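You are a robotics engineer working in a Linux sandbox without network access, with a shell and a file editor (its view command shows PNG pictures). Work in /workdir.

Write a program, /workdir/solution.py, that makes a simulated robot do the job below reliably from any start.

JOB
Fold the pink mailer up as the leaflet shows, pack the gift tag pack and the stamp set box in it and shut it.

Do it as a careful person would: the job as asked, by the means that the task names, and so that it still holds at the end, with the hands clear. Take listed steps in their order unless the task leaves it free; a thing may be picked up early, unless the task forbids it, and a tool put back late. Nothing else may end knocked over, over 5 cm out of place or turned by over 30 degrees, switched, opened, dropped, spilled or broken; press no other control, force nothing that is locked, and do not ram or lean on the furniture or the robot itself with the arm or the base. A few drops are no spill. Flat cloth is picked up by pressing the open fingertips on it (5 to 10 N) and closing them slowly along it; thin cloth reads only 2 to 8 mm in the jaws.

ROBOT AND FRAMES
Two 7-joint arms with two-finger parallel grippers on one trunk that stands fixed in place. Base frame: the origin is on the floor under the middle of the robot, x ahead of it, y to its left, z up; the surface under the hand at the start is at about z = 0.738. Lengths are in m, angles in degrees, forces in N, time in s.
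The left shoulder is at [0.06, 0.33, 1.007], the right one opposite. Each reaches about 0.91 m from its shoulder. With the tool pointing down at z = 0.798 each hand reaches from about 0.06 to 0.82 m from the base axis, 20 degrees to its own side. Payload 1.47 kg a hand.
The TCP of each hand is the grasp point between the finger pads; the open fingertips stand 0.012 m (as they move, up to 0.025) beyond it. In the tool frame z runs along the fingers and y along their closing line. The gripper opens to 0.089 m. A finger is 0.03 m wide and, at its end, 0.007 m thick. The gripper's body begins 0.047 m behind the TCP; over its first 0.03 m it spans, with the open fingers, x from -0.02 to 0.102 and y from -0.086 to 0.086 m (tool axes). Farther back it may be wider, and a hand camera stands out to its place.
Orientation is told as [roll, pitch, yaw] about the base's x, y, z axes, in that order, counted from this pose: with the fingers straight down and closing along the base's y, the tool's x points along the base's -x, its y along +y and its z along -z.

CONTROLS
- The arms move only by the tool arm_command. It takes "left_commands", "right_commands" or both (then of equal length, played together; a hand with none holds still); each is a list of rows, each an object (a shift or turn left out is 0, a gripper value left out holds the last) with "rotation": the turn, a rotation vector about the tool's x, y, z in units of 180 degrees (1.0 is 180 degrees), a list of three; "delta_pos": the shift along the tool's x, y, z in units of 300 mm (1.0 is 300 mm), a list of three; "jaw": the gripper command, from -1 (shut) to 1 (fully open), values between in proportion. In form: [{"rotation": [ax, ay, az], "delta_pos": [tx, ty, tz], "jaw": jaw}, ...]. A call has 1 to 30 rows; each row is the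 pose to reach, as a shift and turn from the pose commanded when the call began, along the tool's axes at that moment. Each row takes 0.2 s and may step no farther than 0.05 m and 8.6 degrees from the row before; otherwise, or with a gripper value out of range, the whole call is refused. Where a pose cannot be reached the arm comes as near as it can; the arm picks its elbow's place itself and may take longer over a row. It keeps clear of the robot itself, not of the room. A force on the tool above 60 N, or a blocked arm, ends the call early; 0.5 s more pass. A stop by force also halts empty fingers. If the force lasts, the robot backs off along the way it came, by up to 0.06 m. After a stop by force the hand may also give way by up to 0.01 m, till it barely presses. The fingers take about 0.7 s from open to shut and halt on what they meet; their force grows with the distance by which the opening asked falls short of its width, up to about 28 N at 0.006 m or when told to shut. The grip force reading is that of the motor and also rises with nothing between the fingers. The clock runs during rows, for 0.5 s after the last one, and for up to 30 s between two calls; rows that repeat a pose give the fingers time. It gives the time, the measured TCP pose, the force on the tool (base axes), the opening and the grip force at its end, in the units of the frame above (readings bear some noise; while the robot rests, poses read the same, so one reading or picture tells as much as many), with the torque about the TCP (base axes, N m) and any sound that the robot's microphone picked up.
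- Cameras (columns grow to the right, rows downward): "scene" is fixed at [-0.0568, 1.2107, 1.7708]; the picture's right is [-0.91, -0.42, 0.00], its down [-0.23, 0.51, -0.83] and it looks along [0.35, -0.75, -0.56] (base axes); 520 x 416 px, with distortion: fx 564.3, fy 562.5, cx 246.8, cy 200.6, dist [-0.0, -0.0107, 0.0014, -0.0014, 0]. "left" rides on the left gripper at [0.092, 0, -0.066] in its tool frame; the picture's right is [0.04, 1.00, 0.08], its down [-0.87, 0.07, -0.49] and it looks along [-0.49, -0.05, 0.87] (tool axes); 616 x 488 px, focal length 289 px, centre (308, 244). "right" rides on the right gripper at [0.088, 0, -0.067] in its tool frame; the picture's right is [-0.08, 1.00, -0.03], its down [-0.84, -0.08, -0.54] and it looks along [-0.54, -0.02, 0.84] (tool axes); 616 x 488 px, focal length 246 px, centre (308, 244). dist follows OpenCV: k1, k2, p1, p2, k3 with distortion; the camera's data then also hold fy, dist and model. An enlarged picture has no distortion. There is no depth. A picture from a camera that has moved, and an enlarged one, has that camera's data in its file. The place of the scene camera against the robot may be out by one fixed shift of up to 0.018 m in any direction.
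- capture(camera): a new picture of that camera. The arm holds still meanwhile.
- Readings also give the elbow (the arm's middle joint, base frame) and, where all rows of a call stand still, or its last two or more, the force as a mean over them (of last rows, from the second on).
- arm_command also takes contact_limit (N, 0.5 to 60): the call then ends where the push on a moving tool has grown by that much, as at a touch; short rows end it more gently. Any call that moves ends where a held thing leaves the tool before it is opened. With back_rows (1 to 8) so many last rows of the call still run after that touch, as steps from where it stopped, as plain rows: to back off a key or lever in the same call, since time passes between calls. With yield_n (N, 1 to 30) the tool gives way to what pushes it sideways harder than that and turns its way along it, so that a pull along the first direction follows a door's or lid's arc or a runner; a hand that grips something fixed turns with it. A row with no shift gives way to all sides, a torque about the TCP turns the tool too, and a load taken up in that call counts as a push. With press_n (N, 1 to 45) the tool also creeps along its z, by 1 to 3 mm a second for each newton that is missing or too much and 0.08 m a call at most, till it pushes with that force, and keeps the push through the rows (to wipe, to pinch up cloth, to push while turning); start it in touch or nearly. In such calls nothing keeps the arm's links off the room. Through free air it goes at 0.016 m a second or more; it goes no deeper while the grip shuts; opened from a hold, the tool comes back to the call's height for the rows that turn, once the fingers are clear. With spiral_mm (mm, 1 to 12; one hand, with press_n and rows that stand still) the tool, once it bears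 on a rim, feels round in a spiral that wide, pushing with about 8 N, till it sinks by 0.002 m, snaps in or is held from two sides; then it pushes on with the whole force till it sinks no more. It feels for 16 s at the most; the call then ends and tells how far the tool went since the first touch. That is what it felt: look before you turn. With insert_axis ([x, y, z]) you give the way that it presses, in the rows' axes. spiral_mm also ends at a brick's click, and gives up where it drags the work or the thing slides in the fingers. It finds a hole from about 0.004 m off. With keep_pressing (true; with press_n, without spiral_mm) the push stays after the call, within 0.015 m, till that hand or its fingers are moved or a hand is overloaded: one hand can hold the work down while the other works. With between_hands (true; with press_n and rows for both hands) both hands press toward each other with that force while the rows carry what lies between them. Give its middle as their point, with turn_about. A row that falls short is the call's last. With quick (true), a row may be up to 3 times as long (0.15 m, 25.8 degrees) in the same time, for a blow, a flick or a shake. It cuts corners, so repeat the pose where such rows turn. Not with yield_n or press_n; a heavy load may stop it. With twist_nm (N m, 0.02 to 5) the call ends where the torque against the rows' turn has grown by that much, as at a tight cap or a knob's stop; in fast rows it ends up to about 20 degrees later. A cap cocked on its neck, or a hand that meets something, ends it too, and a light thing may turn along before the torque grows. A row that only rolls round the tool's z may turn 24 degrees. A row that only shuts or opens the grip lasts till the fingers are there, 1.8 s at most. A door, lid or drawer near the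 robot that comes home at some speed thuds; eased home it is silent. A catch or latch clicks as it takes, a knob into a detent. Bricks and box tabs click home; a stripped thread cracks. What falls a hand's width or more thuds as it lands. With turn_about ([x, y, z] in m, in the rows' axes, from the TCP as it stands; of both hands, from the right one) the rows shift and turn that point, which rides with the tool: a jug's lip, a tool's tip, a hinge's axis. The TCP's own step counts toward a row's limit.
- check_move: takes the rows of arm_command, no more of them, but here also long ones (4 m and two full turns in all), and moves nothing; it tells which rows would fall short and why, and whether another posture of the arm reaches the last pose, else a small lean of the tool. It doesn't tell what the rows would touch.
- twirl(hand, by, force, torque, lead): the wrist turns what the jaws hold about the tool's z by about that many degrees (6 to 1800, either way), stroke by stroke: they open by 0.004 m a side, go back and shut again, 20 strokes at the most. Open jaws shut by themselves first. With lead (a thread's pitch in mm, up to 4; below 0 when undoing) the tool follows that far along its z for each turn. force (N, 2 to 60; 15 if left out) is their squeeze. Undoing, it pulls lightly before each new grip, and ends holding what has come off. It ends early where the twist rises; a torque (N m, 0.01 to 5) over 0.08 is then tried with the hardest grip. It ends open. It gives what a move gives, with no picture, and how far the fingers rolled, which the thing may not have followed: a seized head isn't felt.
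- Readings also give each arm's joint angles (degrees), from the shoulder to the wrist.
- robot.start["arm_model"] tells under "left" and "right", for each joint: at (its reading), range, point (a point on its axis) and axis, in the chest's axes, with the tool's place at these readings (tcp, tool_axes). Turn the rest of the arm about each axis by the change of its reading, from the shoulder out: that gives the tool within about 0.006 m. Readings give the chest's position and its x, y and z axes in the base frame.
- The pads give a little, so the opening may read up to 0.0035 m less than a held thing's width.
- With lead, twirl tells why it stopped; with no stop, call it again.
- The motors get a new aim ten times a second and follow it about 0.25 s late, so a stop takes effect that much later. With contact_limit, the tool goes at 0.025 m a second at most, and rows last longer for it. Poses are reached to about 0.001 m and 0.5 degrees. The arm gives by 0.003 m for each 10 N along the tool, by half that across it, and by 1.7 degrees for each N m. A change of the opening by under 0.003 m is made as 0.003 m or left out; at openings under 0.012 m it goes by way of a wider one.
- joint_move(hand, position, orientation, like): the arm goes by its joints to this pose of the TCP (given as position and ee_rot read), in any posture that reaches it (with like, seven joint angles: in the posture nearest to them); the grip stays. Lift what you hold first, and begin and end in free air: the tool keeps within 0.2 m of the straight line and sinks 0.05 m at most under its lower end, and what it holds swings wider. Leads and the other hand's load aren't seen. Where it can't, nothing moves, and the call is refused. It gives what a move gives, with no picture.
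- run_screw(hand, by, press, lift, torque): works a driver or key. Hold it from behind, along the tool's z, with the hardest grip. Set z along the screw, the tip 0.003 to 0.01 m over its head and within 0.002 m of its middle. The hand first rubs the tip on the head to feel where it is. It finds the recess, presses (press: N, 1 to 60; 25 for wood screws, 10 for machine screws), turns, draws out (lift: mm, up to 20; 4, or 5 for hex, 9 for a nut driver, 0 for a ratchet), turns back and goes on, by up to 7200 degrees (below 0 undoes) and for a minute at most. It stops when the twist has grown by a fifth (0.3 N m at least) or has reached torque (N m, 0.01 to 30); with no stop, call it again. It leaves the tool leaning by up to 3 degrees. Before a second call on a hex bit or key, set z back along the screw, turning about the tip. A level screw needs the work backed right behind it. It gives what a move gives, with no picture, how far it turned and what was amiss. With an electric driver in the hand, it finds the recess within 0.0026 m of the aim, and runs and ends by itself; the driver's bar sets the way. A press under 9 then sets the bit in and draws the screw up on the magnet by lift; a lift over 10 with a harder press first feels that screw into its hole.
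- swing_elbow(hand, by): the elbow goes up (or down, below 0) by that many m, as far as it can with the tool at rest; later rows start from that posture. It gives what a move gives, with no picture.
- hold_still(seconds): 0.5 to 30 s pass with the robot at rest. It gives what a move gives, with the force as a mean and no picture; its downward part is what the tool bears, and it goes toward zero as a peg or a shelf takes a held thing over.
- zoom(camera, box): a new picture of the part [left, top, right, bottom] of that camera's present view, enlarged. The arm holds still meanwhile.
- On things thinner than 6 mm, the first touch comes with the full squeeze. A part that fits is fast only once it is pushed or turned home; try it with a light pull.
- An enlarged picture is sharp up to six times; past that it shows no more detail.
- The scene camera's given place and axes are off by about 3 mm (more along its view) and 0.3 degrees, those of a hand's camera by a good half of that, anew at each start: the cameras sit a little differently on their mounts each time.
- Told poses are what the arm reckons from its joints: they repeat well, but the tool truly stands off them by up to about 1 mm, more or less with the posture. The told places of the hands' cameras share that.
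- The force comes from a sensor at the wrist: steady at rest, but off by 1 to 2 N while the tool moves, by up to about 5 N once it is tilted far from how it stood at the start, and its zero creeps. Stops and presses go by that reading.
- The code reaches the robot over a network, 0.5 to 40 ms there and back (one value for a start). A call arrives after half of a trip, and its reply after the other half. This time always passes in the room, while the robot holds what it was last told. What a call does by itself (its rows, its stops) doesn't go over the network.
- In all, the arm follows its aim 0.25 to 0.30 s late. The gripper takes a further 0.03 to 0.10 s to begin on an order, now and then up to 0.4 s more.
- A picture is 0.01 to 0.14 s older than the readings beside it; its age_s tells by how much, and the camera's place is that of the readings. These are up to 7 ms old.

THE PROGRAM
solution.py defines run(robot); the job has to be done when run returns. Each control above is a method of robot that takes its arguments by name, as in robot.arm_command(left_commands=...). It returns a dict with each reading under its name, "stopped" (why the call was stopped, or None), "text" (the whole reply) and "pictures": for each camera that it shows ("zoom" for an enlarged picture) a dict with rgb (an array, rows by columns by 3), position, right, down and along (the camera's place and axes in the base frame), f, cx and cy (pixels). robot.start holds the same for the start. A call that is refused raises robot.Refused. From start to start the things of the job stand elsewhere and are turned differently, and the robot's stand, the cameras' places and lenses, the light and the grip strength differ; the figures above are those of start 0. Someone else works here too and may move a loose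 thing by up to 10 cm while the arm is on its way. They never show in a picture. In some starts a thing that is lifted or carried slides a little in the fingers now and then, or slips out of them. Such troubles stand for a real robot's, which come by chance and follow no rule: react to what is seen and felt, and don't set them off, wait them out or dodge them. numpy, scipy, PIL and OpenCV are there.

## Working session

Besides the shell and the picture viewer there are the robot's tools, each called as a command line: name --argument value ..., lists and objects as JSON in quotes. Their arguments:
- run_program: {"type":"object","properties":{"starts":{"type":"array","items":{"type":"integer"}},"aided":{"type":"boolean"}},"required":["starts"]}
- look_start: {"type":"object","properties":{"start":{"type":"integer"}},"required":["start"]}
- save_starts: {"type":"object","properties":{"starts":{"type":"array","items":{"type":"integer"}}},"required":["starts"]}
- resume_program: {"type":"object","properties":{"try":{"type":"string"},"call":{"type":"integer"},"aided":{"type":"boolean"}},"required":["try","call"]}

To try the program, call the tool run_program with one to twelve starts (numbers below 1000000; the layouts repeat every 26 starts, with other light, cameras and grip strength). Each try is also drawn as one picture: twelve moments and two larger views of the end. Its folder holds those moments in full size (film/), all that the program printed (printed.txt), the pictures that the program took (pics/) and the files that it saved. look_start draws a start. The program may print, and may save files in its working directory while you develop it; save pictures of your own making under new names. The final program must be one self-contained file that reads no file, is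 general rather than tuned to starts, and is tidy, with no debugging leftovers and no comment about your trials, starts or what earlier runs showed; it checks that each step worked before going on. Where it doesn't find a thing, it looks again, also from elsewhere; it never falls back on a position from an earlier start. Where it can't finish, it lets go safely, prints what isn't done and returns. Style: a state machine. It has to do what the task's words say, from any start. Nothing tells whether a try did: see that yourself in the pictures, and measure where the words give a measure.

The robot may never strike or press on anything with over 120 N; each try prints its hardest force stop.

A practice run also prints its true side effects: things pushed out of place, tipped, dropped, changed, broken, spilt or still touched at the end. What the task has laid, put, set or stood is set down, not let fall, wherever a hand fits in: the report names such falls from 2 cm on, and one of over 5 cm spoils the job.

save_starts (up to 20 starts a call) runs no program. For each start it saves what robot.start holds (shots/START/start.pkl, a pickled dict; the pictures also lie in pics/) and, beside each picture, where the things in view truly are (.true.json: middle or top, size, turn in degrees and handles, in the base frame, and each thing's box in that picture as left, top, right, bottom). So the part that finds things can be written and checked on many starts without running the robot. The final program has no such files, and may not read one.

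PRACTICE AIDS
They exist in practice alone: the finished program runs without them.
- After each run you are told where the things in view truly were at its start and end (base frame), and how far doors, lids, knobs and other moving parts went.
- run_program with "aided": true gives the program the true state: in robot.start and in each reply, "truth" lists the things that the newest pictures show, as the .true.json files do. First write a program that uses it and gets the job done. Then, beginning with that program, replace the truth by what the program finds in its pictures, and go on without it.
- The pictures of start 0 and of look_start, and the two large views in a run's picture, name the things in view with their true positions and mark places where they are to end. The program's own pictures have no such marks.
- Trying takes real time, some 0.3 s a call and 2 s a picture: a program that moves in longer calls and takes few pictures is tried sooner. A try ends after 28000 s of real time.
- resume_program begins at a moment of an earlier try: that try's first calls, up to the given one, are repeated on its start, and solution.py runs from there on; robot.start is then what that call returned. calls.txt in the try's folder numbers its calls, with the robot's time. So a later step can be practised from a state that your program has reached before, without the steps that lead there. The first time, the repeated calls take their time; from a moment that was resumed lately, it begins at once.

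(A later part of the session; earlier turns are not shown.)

```bash
cd /workdir && ls -la src && wc -l src/*.py
```

```text
total 128
drwxr-xr-x 2 agent agent  4096 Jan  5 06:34 .
drwxr-xr-x 8 agent agent  4096 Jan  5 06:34 ..
-rw-r--r-- 1 agent agent  1594 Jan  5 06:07 dev.py
-rw-r--r-- 1 agent agent  1920 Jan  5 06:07 fake.py
-rw-r--r-- 1 agent agent  1148 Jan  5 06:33 head.py
-rw-r--r-- 1 agent agent 19966 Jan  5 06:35 job.py
-rw-r--r-- 1 agent agent  8231 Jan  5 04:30 job1.py
-rw-r--r-- 1 agent agent  6206 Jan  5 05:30 job2.py
-rw-r--r-- 1 agent agent  3463 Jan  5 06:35 model.py
-rw-r--r-- 1 agent agent  8723 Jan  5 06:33 motion.py
-rw-r--r-- 1 agent agent   391 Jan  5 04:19 r1.py
-rw-r--r-- 1 agent agent  1144 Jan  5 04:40 r2.py
-rw-r--r-- 1 agent agent   485 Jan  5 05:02 r3.py
-rw-r--r-- 1 agent agent   441 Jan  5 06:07 r4.py
-rw-r--r-- 1 agent agent   121 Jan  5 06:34 r5.py
-rw-r--r-- 1 agent agent  1518 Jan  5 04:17 shim.py
-rw-r--r-- 1 agent agent  9024 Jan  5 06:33 vision.py
-rw-r--r-- 1 agent agent  1089 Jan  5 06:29 x.py
-rw-r--r-- 1 agent agent  1384 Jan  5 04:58 xp.py
-rw-r--r-- 1 agent agent  2003 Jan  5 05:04 xp2.py
-rw-r--r-- 1 agent agent  2376 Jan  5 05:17 xp3.py
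   26 src/dev.py
   30 src/fake.py
   49 src/head.py
  356 src/job.py
  135 src/job1.py
   83 src/job2.py
   65 src/model.py
  181 src/motion.py
    6 src/r1.py
   22 src/r2.py
    8 src/r3.py
   11 src/r4.py
    5 src/r5.py
   35 src/shim.py
  179 src/vision.py
   12 src/x.py
   16 src/xp.py
   25 src/xp2.py
   31 src/xp3.py
 1275 total
```

```bash
cd /workdir && cat src/head.py src/dev.py src/motion.py src/model.py
```

```text
"""Fold the pink mailer, pack the gift tag pack and the stamp set box in it, and shut it.

Lengths are in mm and angles in degrees, except at the robot's interface.  The mailer's frame lies under
the middle of its floor: v points from the lid to the front wall, u to the right of that, z up.
"""
import itertools
import math
import re

import cv2
import numpy as np
from scipy.optimize import nnls
from scipy.spatial.transform import Rotation

HANDS = ('left', 'right')
OTHER = {'left': 'right', 'right': 'left'}
SIDE = {'left': -1, 'right': 1}
X, Y, Z = np.eye(3)


def sin(angle):
    return np.sin(np.radians(angle))


def cos(angle):
    return np.cos(np.radians(angle))


def wrap(angle, period=360):
    return (angle + period / 2) % period - period / 2


def bearing(vector):
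    return math.degrees(math.atan2(vector[1], vector[0]))


def rotation(vector):
    """Matrix of a rotation vector given in degrees."""
    return cv2.Rodrigues(np.radians(np.asarray(vector, float)))[0]


def rotation_vector(matrix):
    return np.degrees(Rotation.from_matrix(matrix).as_rotvec())


class Trouble(Exception):
    """A step did not work out."""


# ---- development only
_log = open('log.txt', 'w')
def log(*a): print(*a, file=_log, flush=True)
np.set_printoptions(precision=1, suppress=True, linewidth=200)
def truth(r): return {t['name'].replace('pink mailer ', '').replace('left', 'R').replace('right', 'left').replace('R', 'right'): t for t in r.get('truth', [])}
def short(n): return ''.join(w[0] for w in n.split()) if ' ' in n else n
_seen = {}
def angles(r, full=False):
    t = truth(r); m = t.get('pink mailer'); out = []
    if m: out.append('M(%.0f %.0f %.0f) %.0f t%d' % (*np.array(m['centre']) * 1000, wrap(m['yaw'] - 90), m['tilt']))
    for k, v in sorted(t.items()):
        if 'now' in v and (abs(v['now'] - _seen.get(k, 0)) > 1.4 or full):
            _seen[k] = v['now']; out.append(f"{short(k)}={v['now']:.0f}")
    return ' '.join(out)
def st(job, tag, full=False):
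    H = job.hands; s = f"#{CALL[0]} {H.reply['time_s']:.0f}s {tag}"
    for h in HANDS:
        A = Frame([0, 0, 0], wrap(job.frame.heading, 180)).axes; F = H.force(h) @ A; e = (H.measured(h)[0] - H.pose[h].tcp) @ A
        if np.linalg.norm(F) > 1.5 or np.linalg.norm(e) > 2: s += ' %s:F(%.0f %.0f %.0f)e(%.0f %.0f %.0f)' % (h[0].upper(), *F, *e)
        if abs(H.opening(h) - H.pose[h].jaw) > 3.5: s += ' %s:w%.1f' % (h[0].upper(), H.opening(h))
    extra = [l[:150] for l in H.reply['text'].split('\n') if l and not l.startswith(('left_', 'right_', 'chest', 'time_s', 'left joints', 'right joints', 'the forces', 'force', 'mean'))]
    log(s, angles(TRUTH[0] or H.reply, full), *extra)
    if HOOK: HOOK[0](tag)
HOOK = []; CALL = [0]; TRUTH = [{}]


# ---------------------------------------------------------------- moving the hands

DOWN = np.diag([-1.0, 1.0, -1.0])
FULL_JAW = 88.8
GIVE = 0.25                     # mm that the arm yields for each newton


def finger_reach(jaw):
    """How far the fingertips stand beyond the TCP at this opening."""
    return np.interp(jaw, [0, 15, 30, 45, 60, 75, FULL_JAW], [24, 24.7, 24.5, 23.2, 20.8, 17, 12])


class Pose:
    """A hand's pose, told by a point at its fingertips.

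    yaw counts on past a half turn, so that blends stay in the wrist's range; lean is a level rotation vector.
    spot names the point: (x, y, finger) is that far from the tip of finger 1 or -1, or from midway for 0.
    """

    def __init__(self, point, yaw, lean=(0, 0), jaw=0.0, spot=(0, 0, 0)):
        self.values = np.r_[point, yaw, lean, jaw, spot].astype(float)
        self.point, self.yaw, self.lean, self.jaw, self.spot = self.values[:3], yaw, self.values[4:6], jaw, spot
        self.axes = rotation([*lean, 0]) @ rotation(Z * yaw) @ DOWN
        self.tcp = self.point - self.axes @ [spot[0], spot[1] + spot[2] * jaw / 2, finger_reach(jaw)]

    @classmethod
    def of_axes(cls, point, axes, near_yaw, jaw, spot=(0, 0, 0)):
        turn = axes @ DOWN
        hinge = np.cross(Z, turn[:, 2])
        lean = hinge / max(np.linalg.norm(hinge), 1e-9) * math.degrees(math.atan2(np.linalg.norm(hinge), turn[2, 2]))
        yaw = bearing((rotation(-lean) @ turn)[:, 0])
        return cls(point, near_yaw + wrap(yaw - near_yaw), lean[:2], jaw, spot)

    def blend(self, other, share):
        values = self.values + (other.values - self.values) * share
        return Pose(values[:3], values[3], values[4:6], values[6], values[7:])

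    def but(self, shift=0, jaw=None):
        return Pose(self.point + shift, self.yaw, self.lean, self.jaw if jaw is None else jaw, self.spot)

    def footprint(self):
        """The shut fingertips' lowest corners, from the pose's point."""
        corners = np.array([(x, y, 0) for x in (-15.5, 15.5) for y in (-6, 6)]) @ self.axes.T
        return corners[corners[:, 2] < corners[:, 2].min() + 3]

    def swung(self, pivot, turn):
        """This pose turned about a point by a rotation vector."""
        turn = rotation(turn)
        return Pose.of_axes(pivot + turn @ (self.point - pivot), turn @ self.axes, self.yaw, self.jaw, self.spot)


class Frame:
    """A level frame on the table; heading is the bearing of its v axis."""

    def __init__(self, origin, heading):
        self.origin, self.heading = np.array(origin, float), heading
        self.axes = rotation(Z * (heading - 90))

    def to_base(self, point):
        return self.origin + np.asarray(point) @ self.axes.T

    def from_base(self, point):
        return (np.asarray(point) - self.origin) @ self.axes

    def turned(self, angle):
        return Frame(self.origin, wrap(self.heading + angle))

    def pose(self, hand, u, v, z, spin, out=0, near=0, jaw=0, spot=(0, 0, 0)):
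        """A pose that mirrors with the hand: u counts toward that hand's side.

        The camera sticks out toward the robot at spin 0, toward the other hand at 90 and away from the robot
        at 180.  The hand leans to its own side by out and toward the robot by near.
        """
        side = SIDE[hand]
        yaw = self.heading - side * spin
        lean = rotation(self.axes[:, 0] * near) @ rotation(self.axes[:, 1] * side * out)
        return Pose.of_axes(self.to_base([side * u, v, z]), lean @ rotation(Z * yaw) @ DOWN, yaw, jaw,
                            (spot[0], -side * spot[1], -side * spot[2]))


class Hands:
    """Turns paths of poses into rows for arm_command and keeps track of the commanded poses."""

    def __init__(self, robot):
        self.robot, self.reply, self.heard = robot, robot.start, ''
        self.pose, self.aim = {}, {}
        for hand in HANDS:
            spin = 360 if self.reply[f'{hand}_joint angles'][6] > 0 else 0
            self.take_measured(hand, -SIDE[hand] * spin, self.opening(hand))

    def measured(self, hand):
        axes = Rotation.from_euler('xyz', self.reply[f'{hand}_ee_rot'], degrees=True).as_matrix() @ DOWN
        return np.array(self.reply[f'{hand}_position']) * 1000, axes

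    def force(self, hand):
        return np.array(self.reply[f'{hand}_wrist_force'])

    def opening(self, hand):
        return self.reply[f'{hand}_grip_width'] * 1000

    def take_measured(self, hand, near_yaw, jaw):
        tcp, axes = self.measured(hand)
        self.pose[hand] = Pose.of_axes(tcp + axes[:, 2] * finger_reach(jaw), axes, near_yaw, jaw)
        self.aim[hand] = tcp - GIVE * self.force(hand), axes

    def wait(self, seconds):
        self.reply = self.robot.hold_still(seconds=seconds)
        self.heard += self.reply['text']

    def steps(self, paths, stride, swing):
        """Cuts the paths, which are played together, into steps of at most stride mm and swing degrees."""
        steps, last = [], {hand: self.pose[hand] for hand in paths}
        for index in range(max(map(len, paths.values()))):
            goal = {hand: path[min(index, len(path) - 1)] for hand, path in paths.items()}
            count = 1
            for hand in paths:
                fine = [last[hand].blend(goal[hand], share) for share in np.linspace(0, 1, 9)]
                for a, b in zip(fine, fine[1:]):
                    need = max(np.linalg.norm(b.tcp - a.tcp) / stride, abs(b.jaw - a.jaw) / 20,
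                               np.linalg.norm(rotation_vector(a.axes.T @ b.axes)) / swing)
                    count = max(count, math.ceil(8 * need - 0.01))
            steps += [{hand: last[hand].blend(goal[hand], (i + 1) / count) for hand in paths} for i in range(count)]
            last = goal
        return steps

    def row(self, hand, pose):
        tcp, axes = self.aim[hand]
        return {'delta_pos': ((pose.tcp - tcp) @ axes / 300).tolist(),
                'rotation': (rotation_vector(axes.T @ pose.axes) / 180).tolist(),
                'jaw': float(np.clip(2 * pose.jaw / FULL_JAW - 1, -1, 1))}

    def move(self, paths, stride=30, swing=8, holding=False, **options):
        """Plays {hand: poses}.  Returns False where the touch asked for with contact_limit ended it."""
        steps = self.steps(paths, stride, swing)
        while steps:
            batch = steps[:30]
            rows = {f'{hand}_commands': [self.row(hand, step[hand]) for step in batch] for hand in paths}
            self.reply = self.robot.arm_command(**rows, **options)
            self.heard += self.reply['text']
            stopped = self.reply['stopped'] or ''
            row = re.search(r'row (\d+)', stopped)
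            done = int(row.group(1)) if row else len(batch)
            for hand, goal in batch[done - 1].items():
                tcp, axes = self.measured(hand)
                if stopped or 'press_n' in options:
                    self.take_measured(hand, goal.yaw, goal.jaw)
                elif np.linalg.norm(tcp - goal.tcp) > 8 + 2 * GIVE * np.linalg.norm(self.force(hand)):
                    self.take_measured(hand, goal.yaw, goal.jaw)
                    raise Trouble(f'the {hand} hand fell short of its place')
                else:
                    self.pose[hand], self.aim[hand] = goal, (goal.tcp, goal.axes)
                    off = max(np.linalg.norm(tcp - goal.tcp), 2 * np.linalg.norm(rotation_vector(axes.T @ goal.axes)))
                    if off > 1 and np.linalg.norm(self.force(hand)) < 4:
                        self.aim[hand] = tcp, axes
            if 'as much as was asked' in stopped:
                return False
            if stopped and (holding or 'left the tool' not in stopped):
                raise Trouble(stopped)
            if stopped:
                steps = self.steps({hand: [step[hand] for step in steps[done - 1:]] for hand in paths}, stride, swing)
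            else:
                steps = steps[done:]
        return True

    def travel(self, paths):
        """A fast move through free air."""
        self.move(paths, stride=80, swing=22, quick=True)

    def press(self, hand, pose, force):
        """Sets the fingertips down at this pose and leaves them pressing."""
        self.move({hand: [pose.but(Z * 2)]})
        self.move({hand: [pose] * 3}, press_n=force, keep_pressing=True)

    def lift(self, *hands):
        """Takes pressing hands off the work.  How far the arms had yielded shows only then."""
        goals = {hand: self.pose[hand].but(Z * 22) for hand in hands}
        self.reply = self.robot.arm_command(**{f'{hand}_commands': [self.row(hand, goals[hand])] * 3 for hand in hands})
        for hand in hands:
            self.take_measured(hand, goals[hand].yaw, goals[hand].jaw)


# ---------------------------------------------------------------- the mailer's shape

BOARD = 3.0
HUB = np.array([0, -45.6, 0])   # middle of the circle round the flat blank
SWEEP = 233                     # radius of that circle


# Where a fingertip can push the flat blank: its inner corners, each with the outward normals of its two edges,
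# and the front wall's edge, where friction allows a little slant.
NOTCHES = [(np.array([side * u, v, 0]), np.array(normals) * [side, 1]) for side in (-1, 1) for u, v, normals in (
    (133.8, 54.7, [(1, 0), (0, 1)]), (133.8, -54.7, [(1, 0), (0, -1)]),
    (94.5, -119, [(0.5, -0.87), (0.77, 0.64)]), (71.5, -213.5, [(1, 0), (0.33, -0.94)]),
    (65, 113, [(0.26, 0.97), (-0.26, 0.97)]))]


def lay_out_panels():
    """Each panel's parent and outline on the flat blank; an outline begins and ends on its crease."""
    def across(*half):
        return [*half, *[(-u, v) for u, v in half[::-1]]]

    def along(*half):
        return [*half, *[(u, -v) for u, v in half[::-1]]]

    ear = [(84.9, 56.5), (129.5, 56.5), (133.8, 61), (133.8, 96.4), (109.4, 110.5), (84.9, 112)]
    wing = [(77, 116.6), (88, 118.6), (100, 126.6), (113, 140.7), (127.4, 161), (127.4, 194), (77, 211.6)]
    panels = {'floor': (None, across((88.3, 54), (88.3, -54))),
              'front wall': ('floor', across((84.9, 54), (84.9, 114.4), (11, 114.4), (7, 105))),
              'back wall': ('floor', across((84.9, -54), (84.9, -114.8))),
              'lid': ('back wall', across((77, -114.8), (77, -219.4))),
              'tuck flap': ('lid', across((71.5, -219.4), (71.5, -252), (65, -267), (50, -273)))}
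    for hand, side in SIDE.items():
        for name, parent, outline, way in (
                ('front ear', 'front wall', ear, 1), ('back ear', 'back wall', ear, -1), ('lid wing', 'lid', wing, -1),
                ('outer wall', 'floor', along((88.3, 54.7), (149.4, 54.7)), 1),
                ('wall top', f'{hand} outer wall', along((149.4, 51), (156.1, 51)), 1),
                ('inner wall', f'{hand} wall top', along((156.1, 50.5), (213.5, 47.5)), 1)):
            panels[f'{hand} {name}'] = parent, [(side * u, way * v) for u, v in outline]
    return {name: (parent, np.array([(u, v, BOARD / 2) for u, v in outline])) for name, (parent, outline) in panels.items()}


def cut_edges(outline):
    """Tells for the edge that leads to each corner whether it is cut rather than creased."""
    creases = np.array([(other[0] + other[-1]) / 2 for parent, other in PANELS.values() if parent])
    return [np.linalg.norm(creases - middle, axis=1).min() > 3.2 for middle in (outline + np.roll(outline, 1, 0)) / 2]


PANELS = lay_out_panels()
CUT = {name: cut_edges(outline) for name, (_, outline) in PANELS.items()}


def folded(frame, angles):
    """Each panel's outline and normal in the base frame, with its creases folded up by these angles."""
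    placed, shape = {None: (frame.axes, frame.origin)}, {}
    for name, (parent, outline) in PANELS.items():
        axes, origin = placed[parent]
        if angles.get(name):
            crease = outline[0] - outline[-1]
            crease *= np.sign(np.cross(crease, outline[2] - outline[0])[2]) / np.linalg.norm(crease)
            fold = rotation(crease * angles[name])
            axes, origin = axes @ fold, origin + axes @ (outline[0] - fold @ outline[0])
        placed[name] = axes, origin
        shape[name] = origin + outline @ axes.T, axes[:, 2]
    return shape
```

```bash
cd /workdir && cat src/job.py
```

```text
# ---------------------------------------------------------------- the steps of the job

ITEMS = ('gift tag pack', 'stamp set box')
TURN_DEPTH = 170                # how far from the table's edge the blank's hub lies while it is turned
REACH = 670                     # level distance from its shoulder up to which a hand can stand upright
HAND_LENGTH = 290               # from the fingertips to the wrist


def about_hub(hub, heading):
    return Frame(Frame(hub, heading).to_base(-HUB), heading)


class Job:
    def __init__(self, robot):
        self.robot, self.hands = robot, Hands(robot)
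        self.eyes = Eyes(robot, self.hands)
        self.shoulder = {hand: np.array(robot.start['arm_model'][hand]['point'][1][:2]) * 1000 for hand in HANDS}
        self.edge = self.bench = self.holder = None

    @property
    def frame(self):
        return frame_of(self.eyes.state)

    def angle(self, panel):
        return self.eyes.state.get(panel, 0)

    def go(self, hand, *poses, **options):
        return self.hands.move({hand: list(poses)}, **options)

    def distance(self, hand, point):
        return np.linalg.norm(point[:2] - self.shoulder[hand])

    def reaching(self, hand, pose):
        """An upright pose, leaning toward the shoulder as far as the arm's length asks."""
        way = np.r_[self.shoulder[hand] - pose.point[:2], 0] / self.distance(hand, pose.point)
        lean = math.degrees(math.asin(np.clip((self.distance(hand, pose.point) - REACH) / HAND_LENGTH, 0, 0.7)))
        return pose.swung(pose.point, np.cross(Z, way) * lean)

    def lookout(self, hand):
        u = self.bench.from_base(self.frame.origin)[0] * SIDE[hand]
        return self.bench.pose(hand, u + 150, 15, 200, 270, out=20, jaw=self.hands.pose[hand].jaw)

    def watch(self, *panels):
        """Looks at the mailer from the side with each hand that is free."""
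        free = [hand for hand in HANDS if hand != self.holder]
        self.hands.travel({hand: [self.lookout(hand)] * 3 for hand in free})
        self.eyes.look(free, panels)

    def survey(self):
        room = Frame([0, 0, self.eyes.state['z']], 0)
        self.hands.travel({hand: [room.pose(hand, 200, 500, 360, 180, near=17)] * 3 for hand in HANDS})
        self.edge = self.eyes.survey()
        depth = np.clip(500 + self.edge.from_base(room.origin)[1], 110, 190)
        self.bench = Frame(self.edge.to_base([0, depth, 0]), self.edge.heading)
        self.watch()

    def in_notch(self, hand, notch, frames, gap, height=0):
        """Poses that keep the shut fingertips in a notch of the flat blank as it passes through these frames."""
        farthest = max((frame.to_base(notch[0]) for frame in frames), key=lambda point: self.distance(hand, point))
        pose = self.reaching(hand, Frame(farthest, self.edge.heading).pose(hand, 0, 0, 0, 270))
        foot, poses = pose.footprint(), []
        for frame in frames:
            normals = notch[1] @ frame.axes[:2, :2].T
            offset = np.linalg.solve(normals, gap - (foot[:, :2] @ normals.T).min(0))
            poses.append(pose.but(frame.to_base(notch[0]) - farthest + [*offset, height - foot[:, 2].min()]))
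        return poses

    def choose_notches(self, frames):
        """A notch for each hand from which the two can push the blank through these frames, or None."""
        radius, choices = 130, []
        shift = frames[-1].to_base(HUB) - frames[0].to_base(HUB)
        turn = math.radians(frames[-1].heading - frames[0].heading) * radius
        for pair in itertools.permutations(NOTCHES, 2):
            tracks = np.array([[frame.to_base(corner + [*normals.sum(0) * 14, 0]) for frame in frames]
                               for corner, normals in pair])
            left, right = self.edge.from_base(tracks)
            far = max(self.distance(hand, point) for hand, track in zip(HANDS, tracks) for point in track)
            pushes = np.array([[-u, -v, np.cross([u, v, 0], corner - HUB)[2] / radius]
                               for corner, normals in pair for u, v in normals]).T
            loads = [np.r_[(shift @ frame.axes)[:2], turn] for frame in (frames[0], frames[-1])]
            unmet = max(nnls(pushes, load / np.linalg.norm(load))[1] for load in loads)
            apart = (right - left)[:, 0].min()
            if unmet < 0.25 and apart > 130 and min(*left[:, 1], *right[:, 1]) > 24 and far < REACH + 120:
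                choices.append((1000 * unmet + max(far, REACH) - apart / 4, len(choices), dict(zip(HANDS, pair))))
        return min(choices)[2] if choices else None

    def slide(self, turn, depth):
        """Pushes the flat blank by its edges, as far as one stroke goes toward this turn and depth of its hub."""
        start, end = self.frame.to_base(HUB), self.edge.to_base([0, depth, 0])
        for part in np.linspace(1, 0.1, 10):
            frames = [about_hub(start + (end - start) * share, self.frame.heading + turn * share)
                      for share in np.linspace(0, part, 9)]
            notches = self.choose_notches(frames)
            if notches:
                break
        else:
            raise Trouble('the hands cannot reach round the blank')

        def paths(gap, height):
            return {hand: self.in_notch(hand, notches[hand], frames, gap, height) for hand in HANDS}
        self.hands.travel({hand: path[:1] * 3 for hand, path in paths(8, 110).items()})
        self.eyes.look(HANDS)
        self.hands.move({hand: path[:1] for hand, path in paths(8, 6).items()})
        self.hands.move({hand: [self.hands.pose[hand]] * 6 + path + path[-1:] for hand, path in paths(1, 6).items()},
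                        stride=20, press_n=4); st(self, 'slid %.0f/%.0f %s' % (turn * part, turn, [n[0][:2] for n in notches.values()]))
        self.eyes.touched(np.mean([pose.point[2] + pose.footprint()[:, 2].min() for pose in self.hands.pose.values()]))
        self.hands.lift(*HANDS)
        self.eyes.expect(frames[-1])
        self.watch(); log('   off', frames[-1].from_base(self.frame.origin), wrap(self.frame.heading - frames[-1].heading))

    def overhang(self, v):
        return -self.edge.from_base(self.frame.to_base([0, v, 0]))[1]

    def line_up(self):
        turn = wrap(self.edge.heading + 180 - self.frame.heading)
        if abs(turn) < 15:
            self.slide(turn, 125)
        elif np.linalg.norm(self.edge.from_base(self.frame.to_base(HUB))[:2] - [0, TURN_DEPTH]) > 20:
            self.slide(0, TURN_DEPTH)
        else:
            self.slide(turn, TURN_DEPTH)

    def lined_up(self):
        return abs(wrap(self.edge.heading + 180 - self.frame.heading)) < 5 and 25 < self.overhang(114.4) < 40

    def pusher_and_holder(self):
        pusher = min(HANDS, key=lambda hand: abs(self.distance(hand, self.edge.to_base([0, 100, 0])) - 510))
        return pusher, OTHER[pusher]

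    def crease(self, hand, arc):
        def reached():
            tcp, axes = self.hands.measured(hand)
            return 180 - math.degrees(math.asin(min((self.frame.from_base(tcp + axes @ [15, 0, 24])[2] - 2.8) / 50, 1)))
        for depth in (2, 4, 5, 6, 7, 8, 9, 10):
            self.go(hand, arc(min(reached() + 5, 152)).but(-Z * depth))
            if reached() > 149 or np.linalg.norm(self.hands.force(hand)) > 32:
                break
        self.hands.wait(7); st(self, 'held %.0f' % reached())
        self.go(hand, arc(reached()), arc(130), stride=8)

    def fold_front_wall(self):
        pusher, holder = self.pusher_and_holder()

        def tip(v, z, near=50):
            return self.frame.turned(180).pose(pusher, 25, v, z, 180, near=near, spot=(15, 0, 0))

        def arc(angle):
            radius = np.interp(angle, [30, 60], [53, 50])
            return tip(-54 - radius * cos(angle), 1.5 + radius * sin(angle), np.interp(angle, [80, 125], [50, 26]))

        def hold(z):
            return self.frame.turned(180).pose(holder, 22, 42, z, 180, near=-14, jaw=65, spot=(14, 0, 0))
        self.hands.travel({pusher: [tip(-140, 170), tip(-140, 70)], holder: [self.hands.pose[holder], hold(40)]})
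        self.hands.press(holder, hold(3), 24); st(self, 'press')
        self.eyes.look([pusher])
        self.go(pusher, tip(-128, -10), *map(arc, range(-10, 135, 14)), stride=20); st(self, 'folded')
        self.crease(pusher, arc)
        self.go(pusher, arc(115), arc(95), arc(76), tip(-100, 90), tip(-100, 110).but(self.edge.axes[:, 0] * SIDE[pusher] * 90))
        self.hands.lift(holder)
        self.go(holder, hold(110))
        self.watch('front wall')

    def on_front_wall(self, hand, angle, jaw, height=28, out=20, frame=None):
        return (frame or self.frame).pose(hand, 33, 54 + height * cos(angle), 1.5 + height * sin(angle), 270,
                                          out=out, near=angle - 90, jaw=jaw)

    def grip_front_wall(self, hand, **how):
        angle = self.angle('front wall')
        self.hands.travel({hand: [self.on_front_wall(hand, angle, 40, 85, **how)] * 2})
        self.go(hand, self.on_front_wall(hand, angle, 40, **how), *[self.on_front_wall(hand, angle, 0, **how)] * 2); st(self, 'gripped')
        self.holder = hand

    def leave_front_wall(self):
        hand, self.holder = self.holder, None
        if hand:
            self.go(hand, self.on_front_wall(hand, 87, 0), *[self.on_front_wall(hand, 87, 40)] * 2, self.on_front_wall(hand, 87, 40, 85)); st(self, 'left')

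    def turn_round(self):
        hand = min(HANDS, key=lambda hand: self.distance(hand, self.edge.to_base([0, 290, 0])))
        heading = wrap(self.frame.heading - 90 * SIDE[hand]) + 90 * SIDE[hand]
        self.hands.travel({OTHER[hand]: [self.lookout(OTHER[hand]).but(self.bench.axes[:, 0] * -SIDE[hand] * 130)]})
        self.grip_front_wall(hand, out=0, frame=Frame(self.frame.origin, heading))
        overhang = np.interp(-self.edge.from_base([0, 0, 0])[1], [330, 450], [32, 70])
        frames = [about_hub(self.edge.to_base([0, TURN_DEPTH, 0]), heading) for heading in np.linspace(heading, self.edge.heading, 24)]
        frames.append(about_hub(self.edge.to_base([0, 227 - overhang, 0]), self.edge.heading))
        self.go(hand, *[self.on_front_wall(hand, 100, 0, out=0, frame=frame) for frame in frames], swing=8.5); st(self, 'turned')
        self.eyes.expect(frames[-1])
        self.go(hand, self.on_front_wall(hand, 95, 50, out=0), self.on_front_wall(hand, 95, 50, 100, out=10))
        self.holder = None
        self.watch('front wall')

    def fold_back_wall(self):
        pusher, holder = self.pusher_and_holder()

        def tip(v, z, u=-30, near=50):
            return self.frame.pose(pusher, u, v, z, 180, near=near, spot=(15, 0, 0))

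        def arc(angle):
            radius = np.interp(angle, [20, 50, 82, 92, 105, 115, 125], [210, 195, 185, 150, 100, 70, 50])
            return tip(-54 - radius * cos(angle), 1.5 + radius * sin(angle),
                       np.interp(angle, [90, 115], [-30, -50]), np.interp(angle, [100, 130], [50, 26]))

        def hold(z, u=164):
            return self.frame.pose(holder, u, 8, z, 270, out=35, jaw=55, spot=(15, 0, 0))
        self.hands.travel({pusher: [tip(-240, 110, 60), tip(-290, 60)], holder: [hold(90), hold(30)]})
        self.hands.press(holder, hold(3), 22); st(self, 'press side')
        self.eyes.look([pusher])
        self.go(pusher, tip(-285, -10), arc(-3), *map(arc, range(8, 83, 8))); st(self, 'upright')
        self.go(pusher, *map(arc, (82, 92, 105, 115, 125, 130)), stride=20); st(self, 'folded')
        self.crease(pusher, arc)
        self.go(pusher, tip(-38, 46, -50), tip(-58, 48, -50), tip(-100, 48, -50), tip(-125, 60, 170)); st(self, 'released')
        self.hands.lift(holder)
        self.go(holder, hold(100, 185))
        self.hands.travel({pusher: [self.frame.pose(pusher, 220, -90, 170, 200, near=15)]})
        self.watch('back wall')

    def hold(self, hand, aside=0):
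        """Takes the mailer by its front wall and sets it on the bench, so far toward this hand's side."""
        if self.holder != hand:
            if self.holder:
                self.leave_front_wall()
                self.watch()
            self.grip_front_wall(hand)
        goal = Frame(self.bench.to_base([SIDE[hand] * aside, 0, 0]), self.bench.heading)
        self.eyes.expect(goal)
        self.hands.move({hand: [self.on_front_wall(hand, 88, 0)], OTHER[hand]: [self.lookout(OTHER[hand])]}); st(self, 'held')
        self.watch('front wall')

    def fold_ears(self, pusher):
        def tip(u, v, z=24):
            return self.frame.pose(pusher, u, v, z, 180, out=np.interp(u, [110, 160], [55, 42]))
        self.hold(OTHER[pusher])
        self.hands.travel({pusher: [tip(160, 0, 60)]})
        for way in (-1, 1):
            stroke = [(160, 88), (118, 88), (118, 70), (110, 45), (93, 23), (75, 9), (60, 13), (55, 21)]
            self.go(pusher, tip(160, 0, 30), *[tip(u, way * v) for u, v in stroke]); st(self, 'ear folded')
            self.hands.wait(2)
            self.go(pusher, tip(60, way * 13), tip(110, way * 13))
        self.go(pusher, tip(160, 0, 60))
        self.watch(f'{pusher} back ear', f'{pusher} front ear')

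    def raise_back_wall(self, pusher):
        def tip(u, v):
            return self.frame.pose(pusher, u, v, 125, 180, out=55)
        self.hands.travel({pusher: [tip(165, 0), tip(165, -115)]})
        self.go(pusher, tip(112, -115), *[tip(112, -58)] * 3, tip(112, -80), tip(170, -80)); st(self, 'lid pushed')

    def roll_side_wall(self, pusher):
        holder = OTHER[pusher]

        def tip(u, z, out=45, jaw=0):
            return self.frame.pose(pusher, u, 4, z, 180, out=out, near=-5, jaw=jaw, spot=(0, 0, 1))

        def arc(angle, radius=106, **how):
            return tip(88.3 + radius * cos(angle), 1.5 + radius * sin(angle), **how)
        self.hold(holder, 50 if self.angle(f'{holder} outer wall') > 80 else 0)
        self.raise_back_wall(pusher)
        tipped = self.on_front_wall(holder, 88, 0).swung(self.frame.to_base([SIDE[holder] * 89, 0, 0]),
                                                         self.frame.axes[:, 1] * SIDE[holder] * 9)
        self.hands.move({holder: [tipped], pusher: [tip(234, 70, 36), tip(234, 9, 36)]}); st(self, 'lifted')
        self.go(pusher, tip(196, 9)); st(self, 'under')
        self.hands.move({holder: [self.on_front_wall(holder, 89, 0)], pusher: [arc(12), arc(20)]}); st(self, 'lowered')
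        self.go(pusher, arc(32), arc(45), arc(60, 100), arc(75, 98, out=42, jaw=25), arc(88, 96, out=40, jaw=50),
                tip(74, 94, 36, 54), tip(60, 82, 30, 54), tip(52, 66, 24, 54)); st(self, 'level')
        self.go(pusher, tip(50, 53, 16, 50), tip(48, 40, 7, 46), tip(48, 27, -3, 45), tip(55.6, 20, -8, 40.4), tip(63.4, 16, -8, 32.5), stride=8); st(self, 'down')
        self.go(pusher, *[tip(79.5, 18.2, -8, 16)] * 2, stride=2.5); st(self, 'g')
        self.go(pusher, tip(79.5, 14, -8, 16), *[tip(82, 13, -8, 12)] * 2); st(self, 'i')
        self.go(pusher, *[tip(70, 16, 0, 30)] * 2, tip(70, 80, 0, 30), tip(85, 80, 0, 0)); st(self, 'side done')
        self.hands.press(pusher, tip(85, 66, 0, 0), 15); st(self, 'pressed')
        self.hands.lift(pusher)
        self.go(pusher, tip(130, 110, 10, 0))
        self.watch(f'{pusher} outer wall', f'{pusher} wall top', f'{pusher} inner wall')

    def pack(self, name):
        self.leave_front_wall()
        self.watch()
        item = self.eyes.items[name]
        hand = 'right' if self.frame.from_base(item.frame.origin)[0] > 0 else 'left'

        def at(z, jaw):
            return item.frame.pose(hand, 0, 0, z, 180, near=-5, jaw=jaw)

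        def put(z, jaw):
            return self.frame.pose(hand, 58 - item.width / 2, item.length / 2 - 49, z, 180, out=-6, near=-9, jaw=jaw)
        self.hands.travel({hand: [at(200, 80), at(70, 80), at(70, 80), at(70, 80)]})
        item = self.eyes.look_at_item(name, hand)
        grip = item.width - 4
        self.go(hand, at(15, 80), *[at(8, grip)] * 3); st(self, 'gripped %.0f' % self.hands.reply[hand + '_finger_force'])
        self.go(hand, at(90, grip), put(90, grip).but(self.frame.axes[:, 1] * 15), put(85, grip)); st(self, 'above')
        self.eyes.look([hand, OTHER[hand]])
        self.go(hand, put(28, grip))
        self.go(hand, put(8, grip), stride=3, contact_limit=4); st(self, 'down')
        here = self.hands.pose[hand].but(Z, jaw=grip + 8)
        self.go(hand, *[here] * 3, put(110, grip + 8)); st(self, 'packed')
        self.eyes.look([hand])
        self.watch()

    def fold_tuck(self, pusher, most=115):
        def on_tuck(angle, u=44, jaw=0):
            upright = self.frame.pose(pusher, u, -58, 178 + u * .36, 90, out=70, jaw=jaw)
            return upright.swung(self.frame.to_base([0, -58, 166.5]), self.frame.axes[:, 0] * -angle)
        self.hold(OTHER[pusher], 80)
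        self.hands.travel({pusher: [on_tuck(0, 130, 70)] * 2})
        self.go(pusher, on_tuck(0, jaw=70), *[on_tuck(0)] * 3); st(self, 'tuck gripped')
        self.go(pusher, *map(on_tuck, np.linspace(0, most, 12))); st(self, 'tuck folded')
        self.go(pusher, *map(on_tuck, np.linspace(most, most * .55, 5)), *[on_tuck(most * .55, jaw=40)] * 2, on_tuck(most * .55, 130, 40)); st(self, 'tuck free')
        self.watch('tuck flap')

    def fold_wing(self, pusher):
        def tip(u, v, jaw=0):
            return self.frame.pose(pusher, u, v - 56, 118, 90, out=90, jaw=jaw, spot=(0, 0, -1))
        self.hold(OTHER[pusher], 80)
        self.hands.travel({pusher: [tip(150, -40)] * 2})
        self.go(pusher, tip(112, -40), tip(112, -5), tip(107, 14, 25), tip(95, 28, 50), tip(77, 34, 60)); st(self, 'wing up')
        self.go(pusher, tip(55, 27, 50), tip(45, 18, 30), *[tip(45, 11, 13)] * 2); st(self, 'wing pinched')
        self.hands.wait(3)
        self.go(pusher, tip(50, 25, 45), tip(75, 30, 50), tip(120, 30, 50))
        self.watch(f'{pusher} lid wing')

    def shut(self):
        self.hold(self.holder or 'left')
        self.leave_front_wall()
        self.watch()
        pusher = min(HANDS, key=lambda hand: self.distance(hand, self.frame.origin))
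        holder = OTHER[pusher]

        def behind(u, v, z):
            place = Frame(self.frame.to_base([SIDE[holder] * u, v, 0]), self.frame.heading - SIDE[holder] * 24)
            return place.pose(holder, 0, 0, z, 180, out=55, spot=(15.5, 0, 0))

        def cage(lid, tuck, near=0, lift=0, d=30, jaw=None):
            a = lid + tuck
            v = 104.6 * sin(lid) + d * sin(a) - 1.5 * cos(a)
            z = 104.6 * cos(lid) + d * cos(a) + 1.5 * sin(a)
            jaw = jaw or (v * cos(lid) - z * sin(lid) + 1.5) / cos(lid + near)
            return self.frame.pose(pusher, 0, v - 54, z + 62.3 + lift, 270, near=near, jaw=jaw, spot=(0, 0, 1))

        def top(v, z, jaw=75, near=-5):
            return self.frame.pose(pusher, 0, v, z, 270, near=near, jaw=jaw, spot=(0, 0, -1))
        self.hands.travel({holder: [behind(190, -20, 170), behind(170, -90, 120), behind(120, -90, 60)]})
        self.go(holder, behind(0, -80, 35), behind(0, -57, 35)); st(self, 'behind')
        self.hands.travel({pusher: [self.lookout(pusher).but(Z * 30, jaw=65), *[cage(0, 60, lift=45, jaw=65)] * 2]})
        self.go(pusher, cage(-2, 60, jaw=65), cage(3, 85, jaw=65), cage(10, 105, jaw=55), cage(12, 107), stride=15); st(self, 'caged')
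        self.go(pusher, cage(20, 112), cage(32, 118), cage(45, 121, -5), stride=15); st(self, 'half')
        self.go(pusher, cage(58, 121, -10), stride=15); st(self, 'over')
        self.go(pusher, cage(68, 115, -12), stride=10); st(self, 'entered')
        self.go(pusher, top(-2, 76), stride=10); st(self, 'in')
        self.go(pusher, top(-2, 65), stride=10); st(self, 'down')
        self.go(pusher, top(-2, 90), top(35, 90, 0, 0)); st(self, 'up')
        self.hands.press(pusher, top(35, 64, 0, 0), 10); st(self, 'pressed')
        self.hands.lift(pusher)
        self.go(pusher, top(35, 130, 0, 0))
        self.go(holder, behind(0, -80, 35), behind(120, -90, 110))
        self.watch('lid')
```

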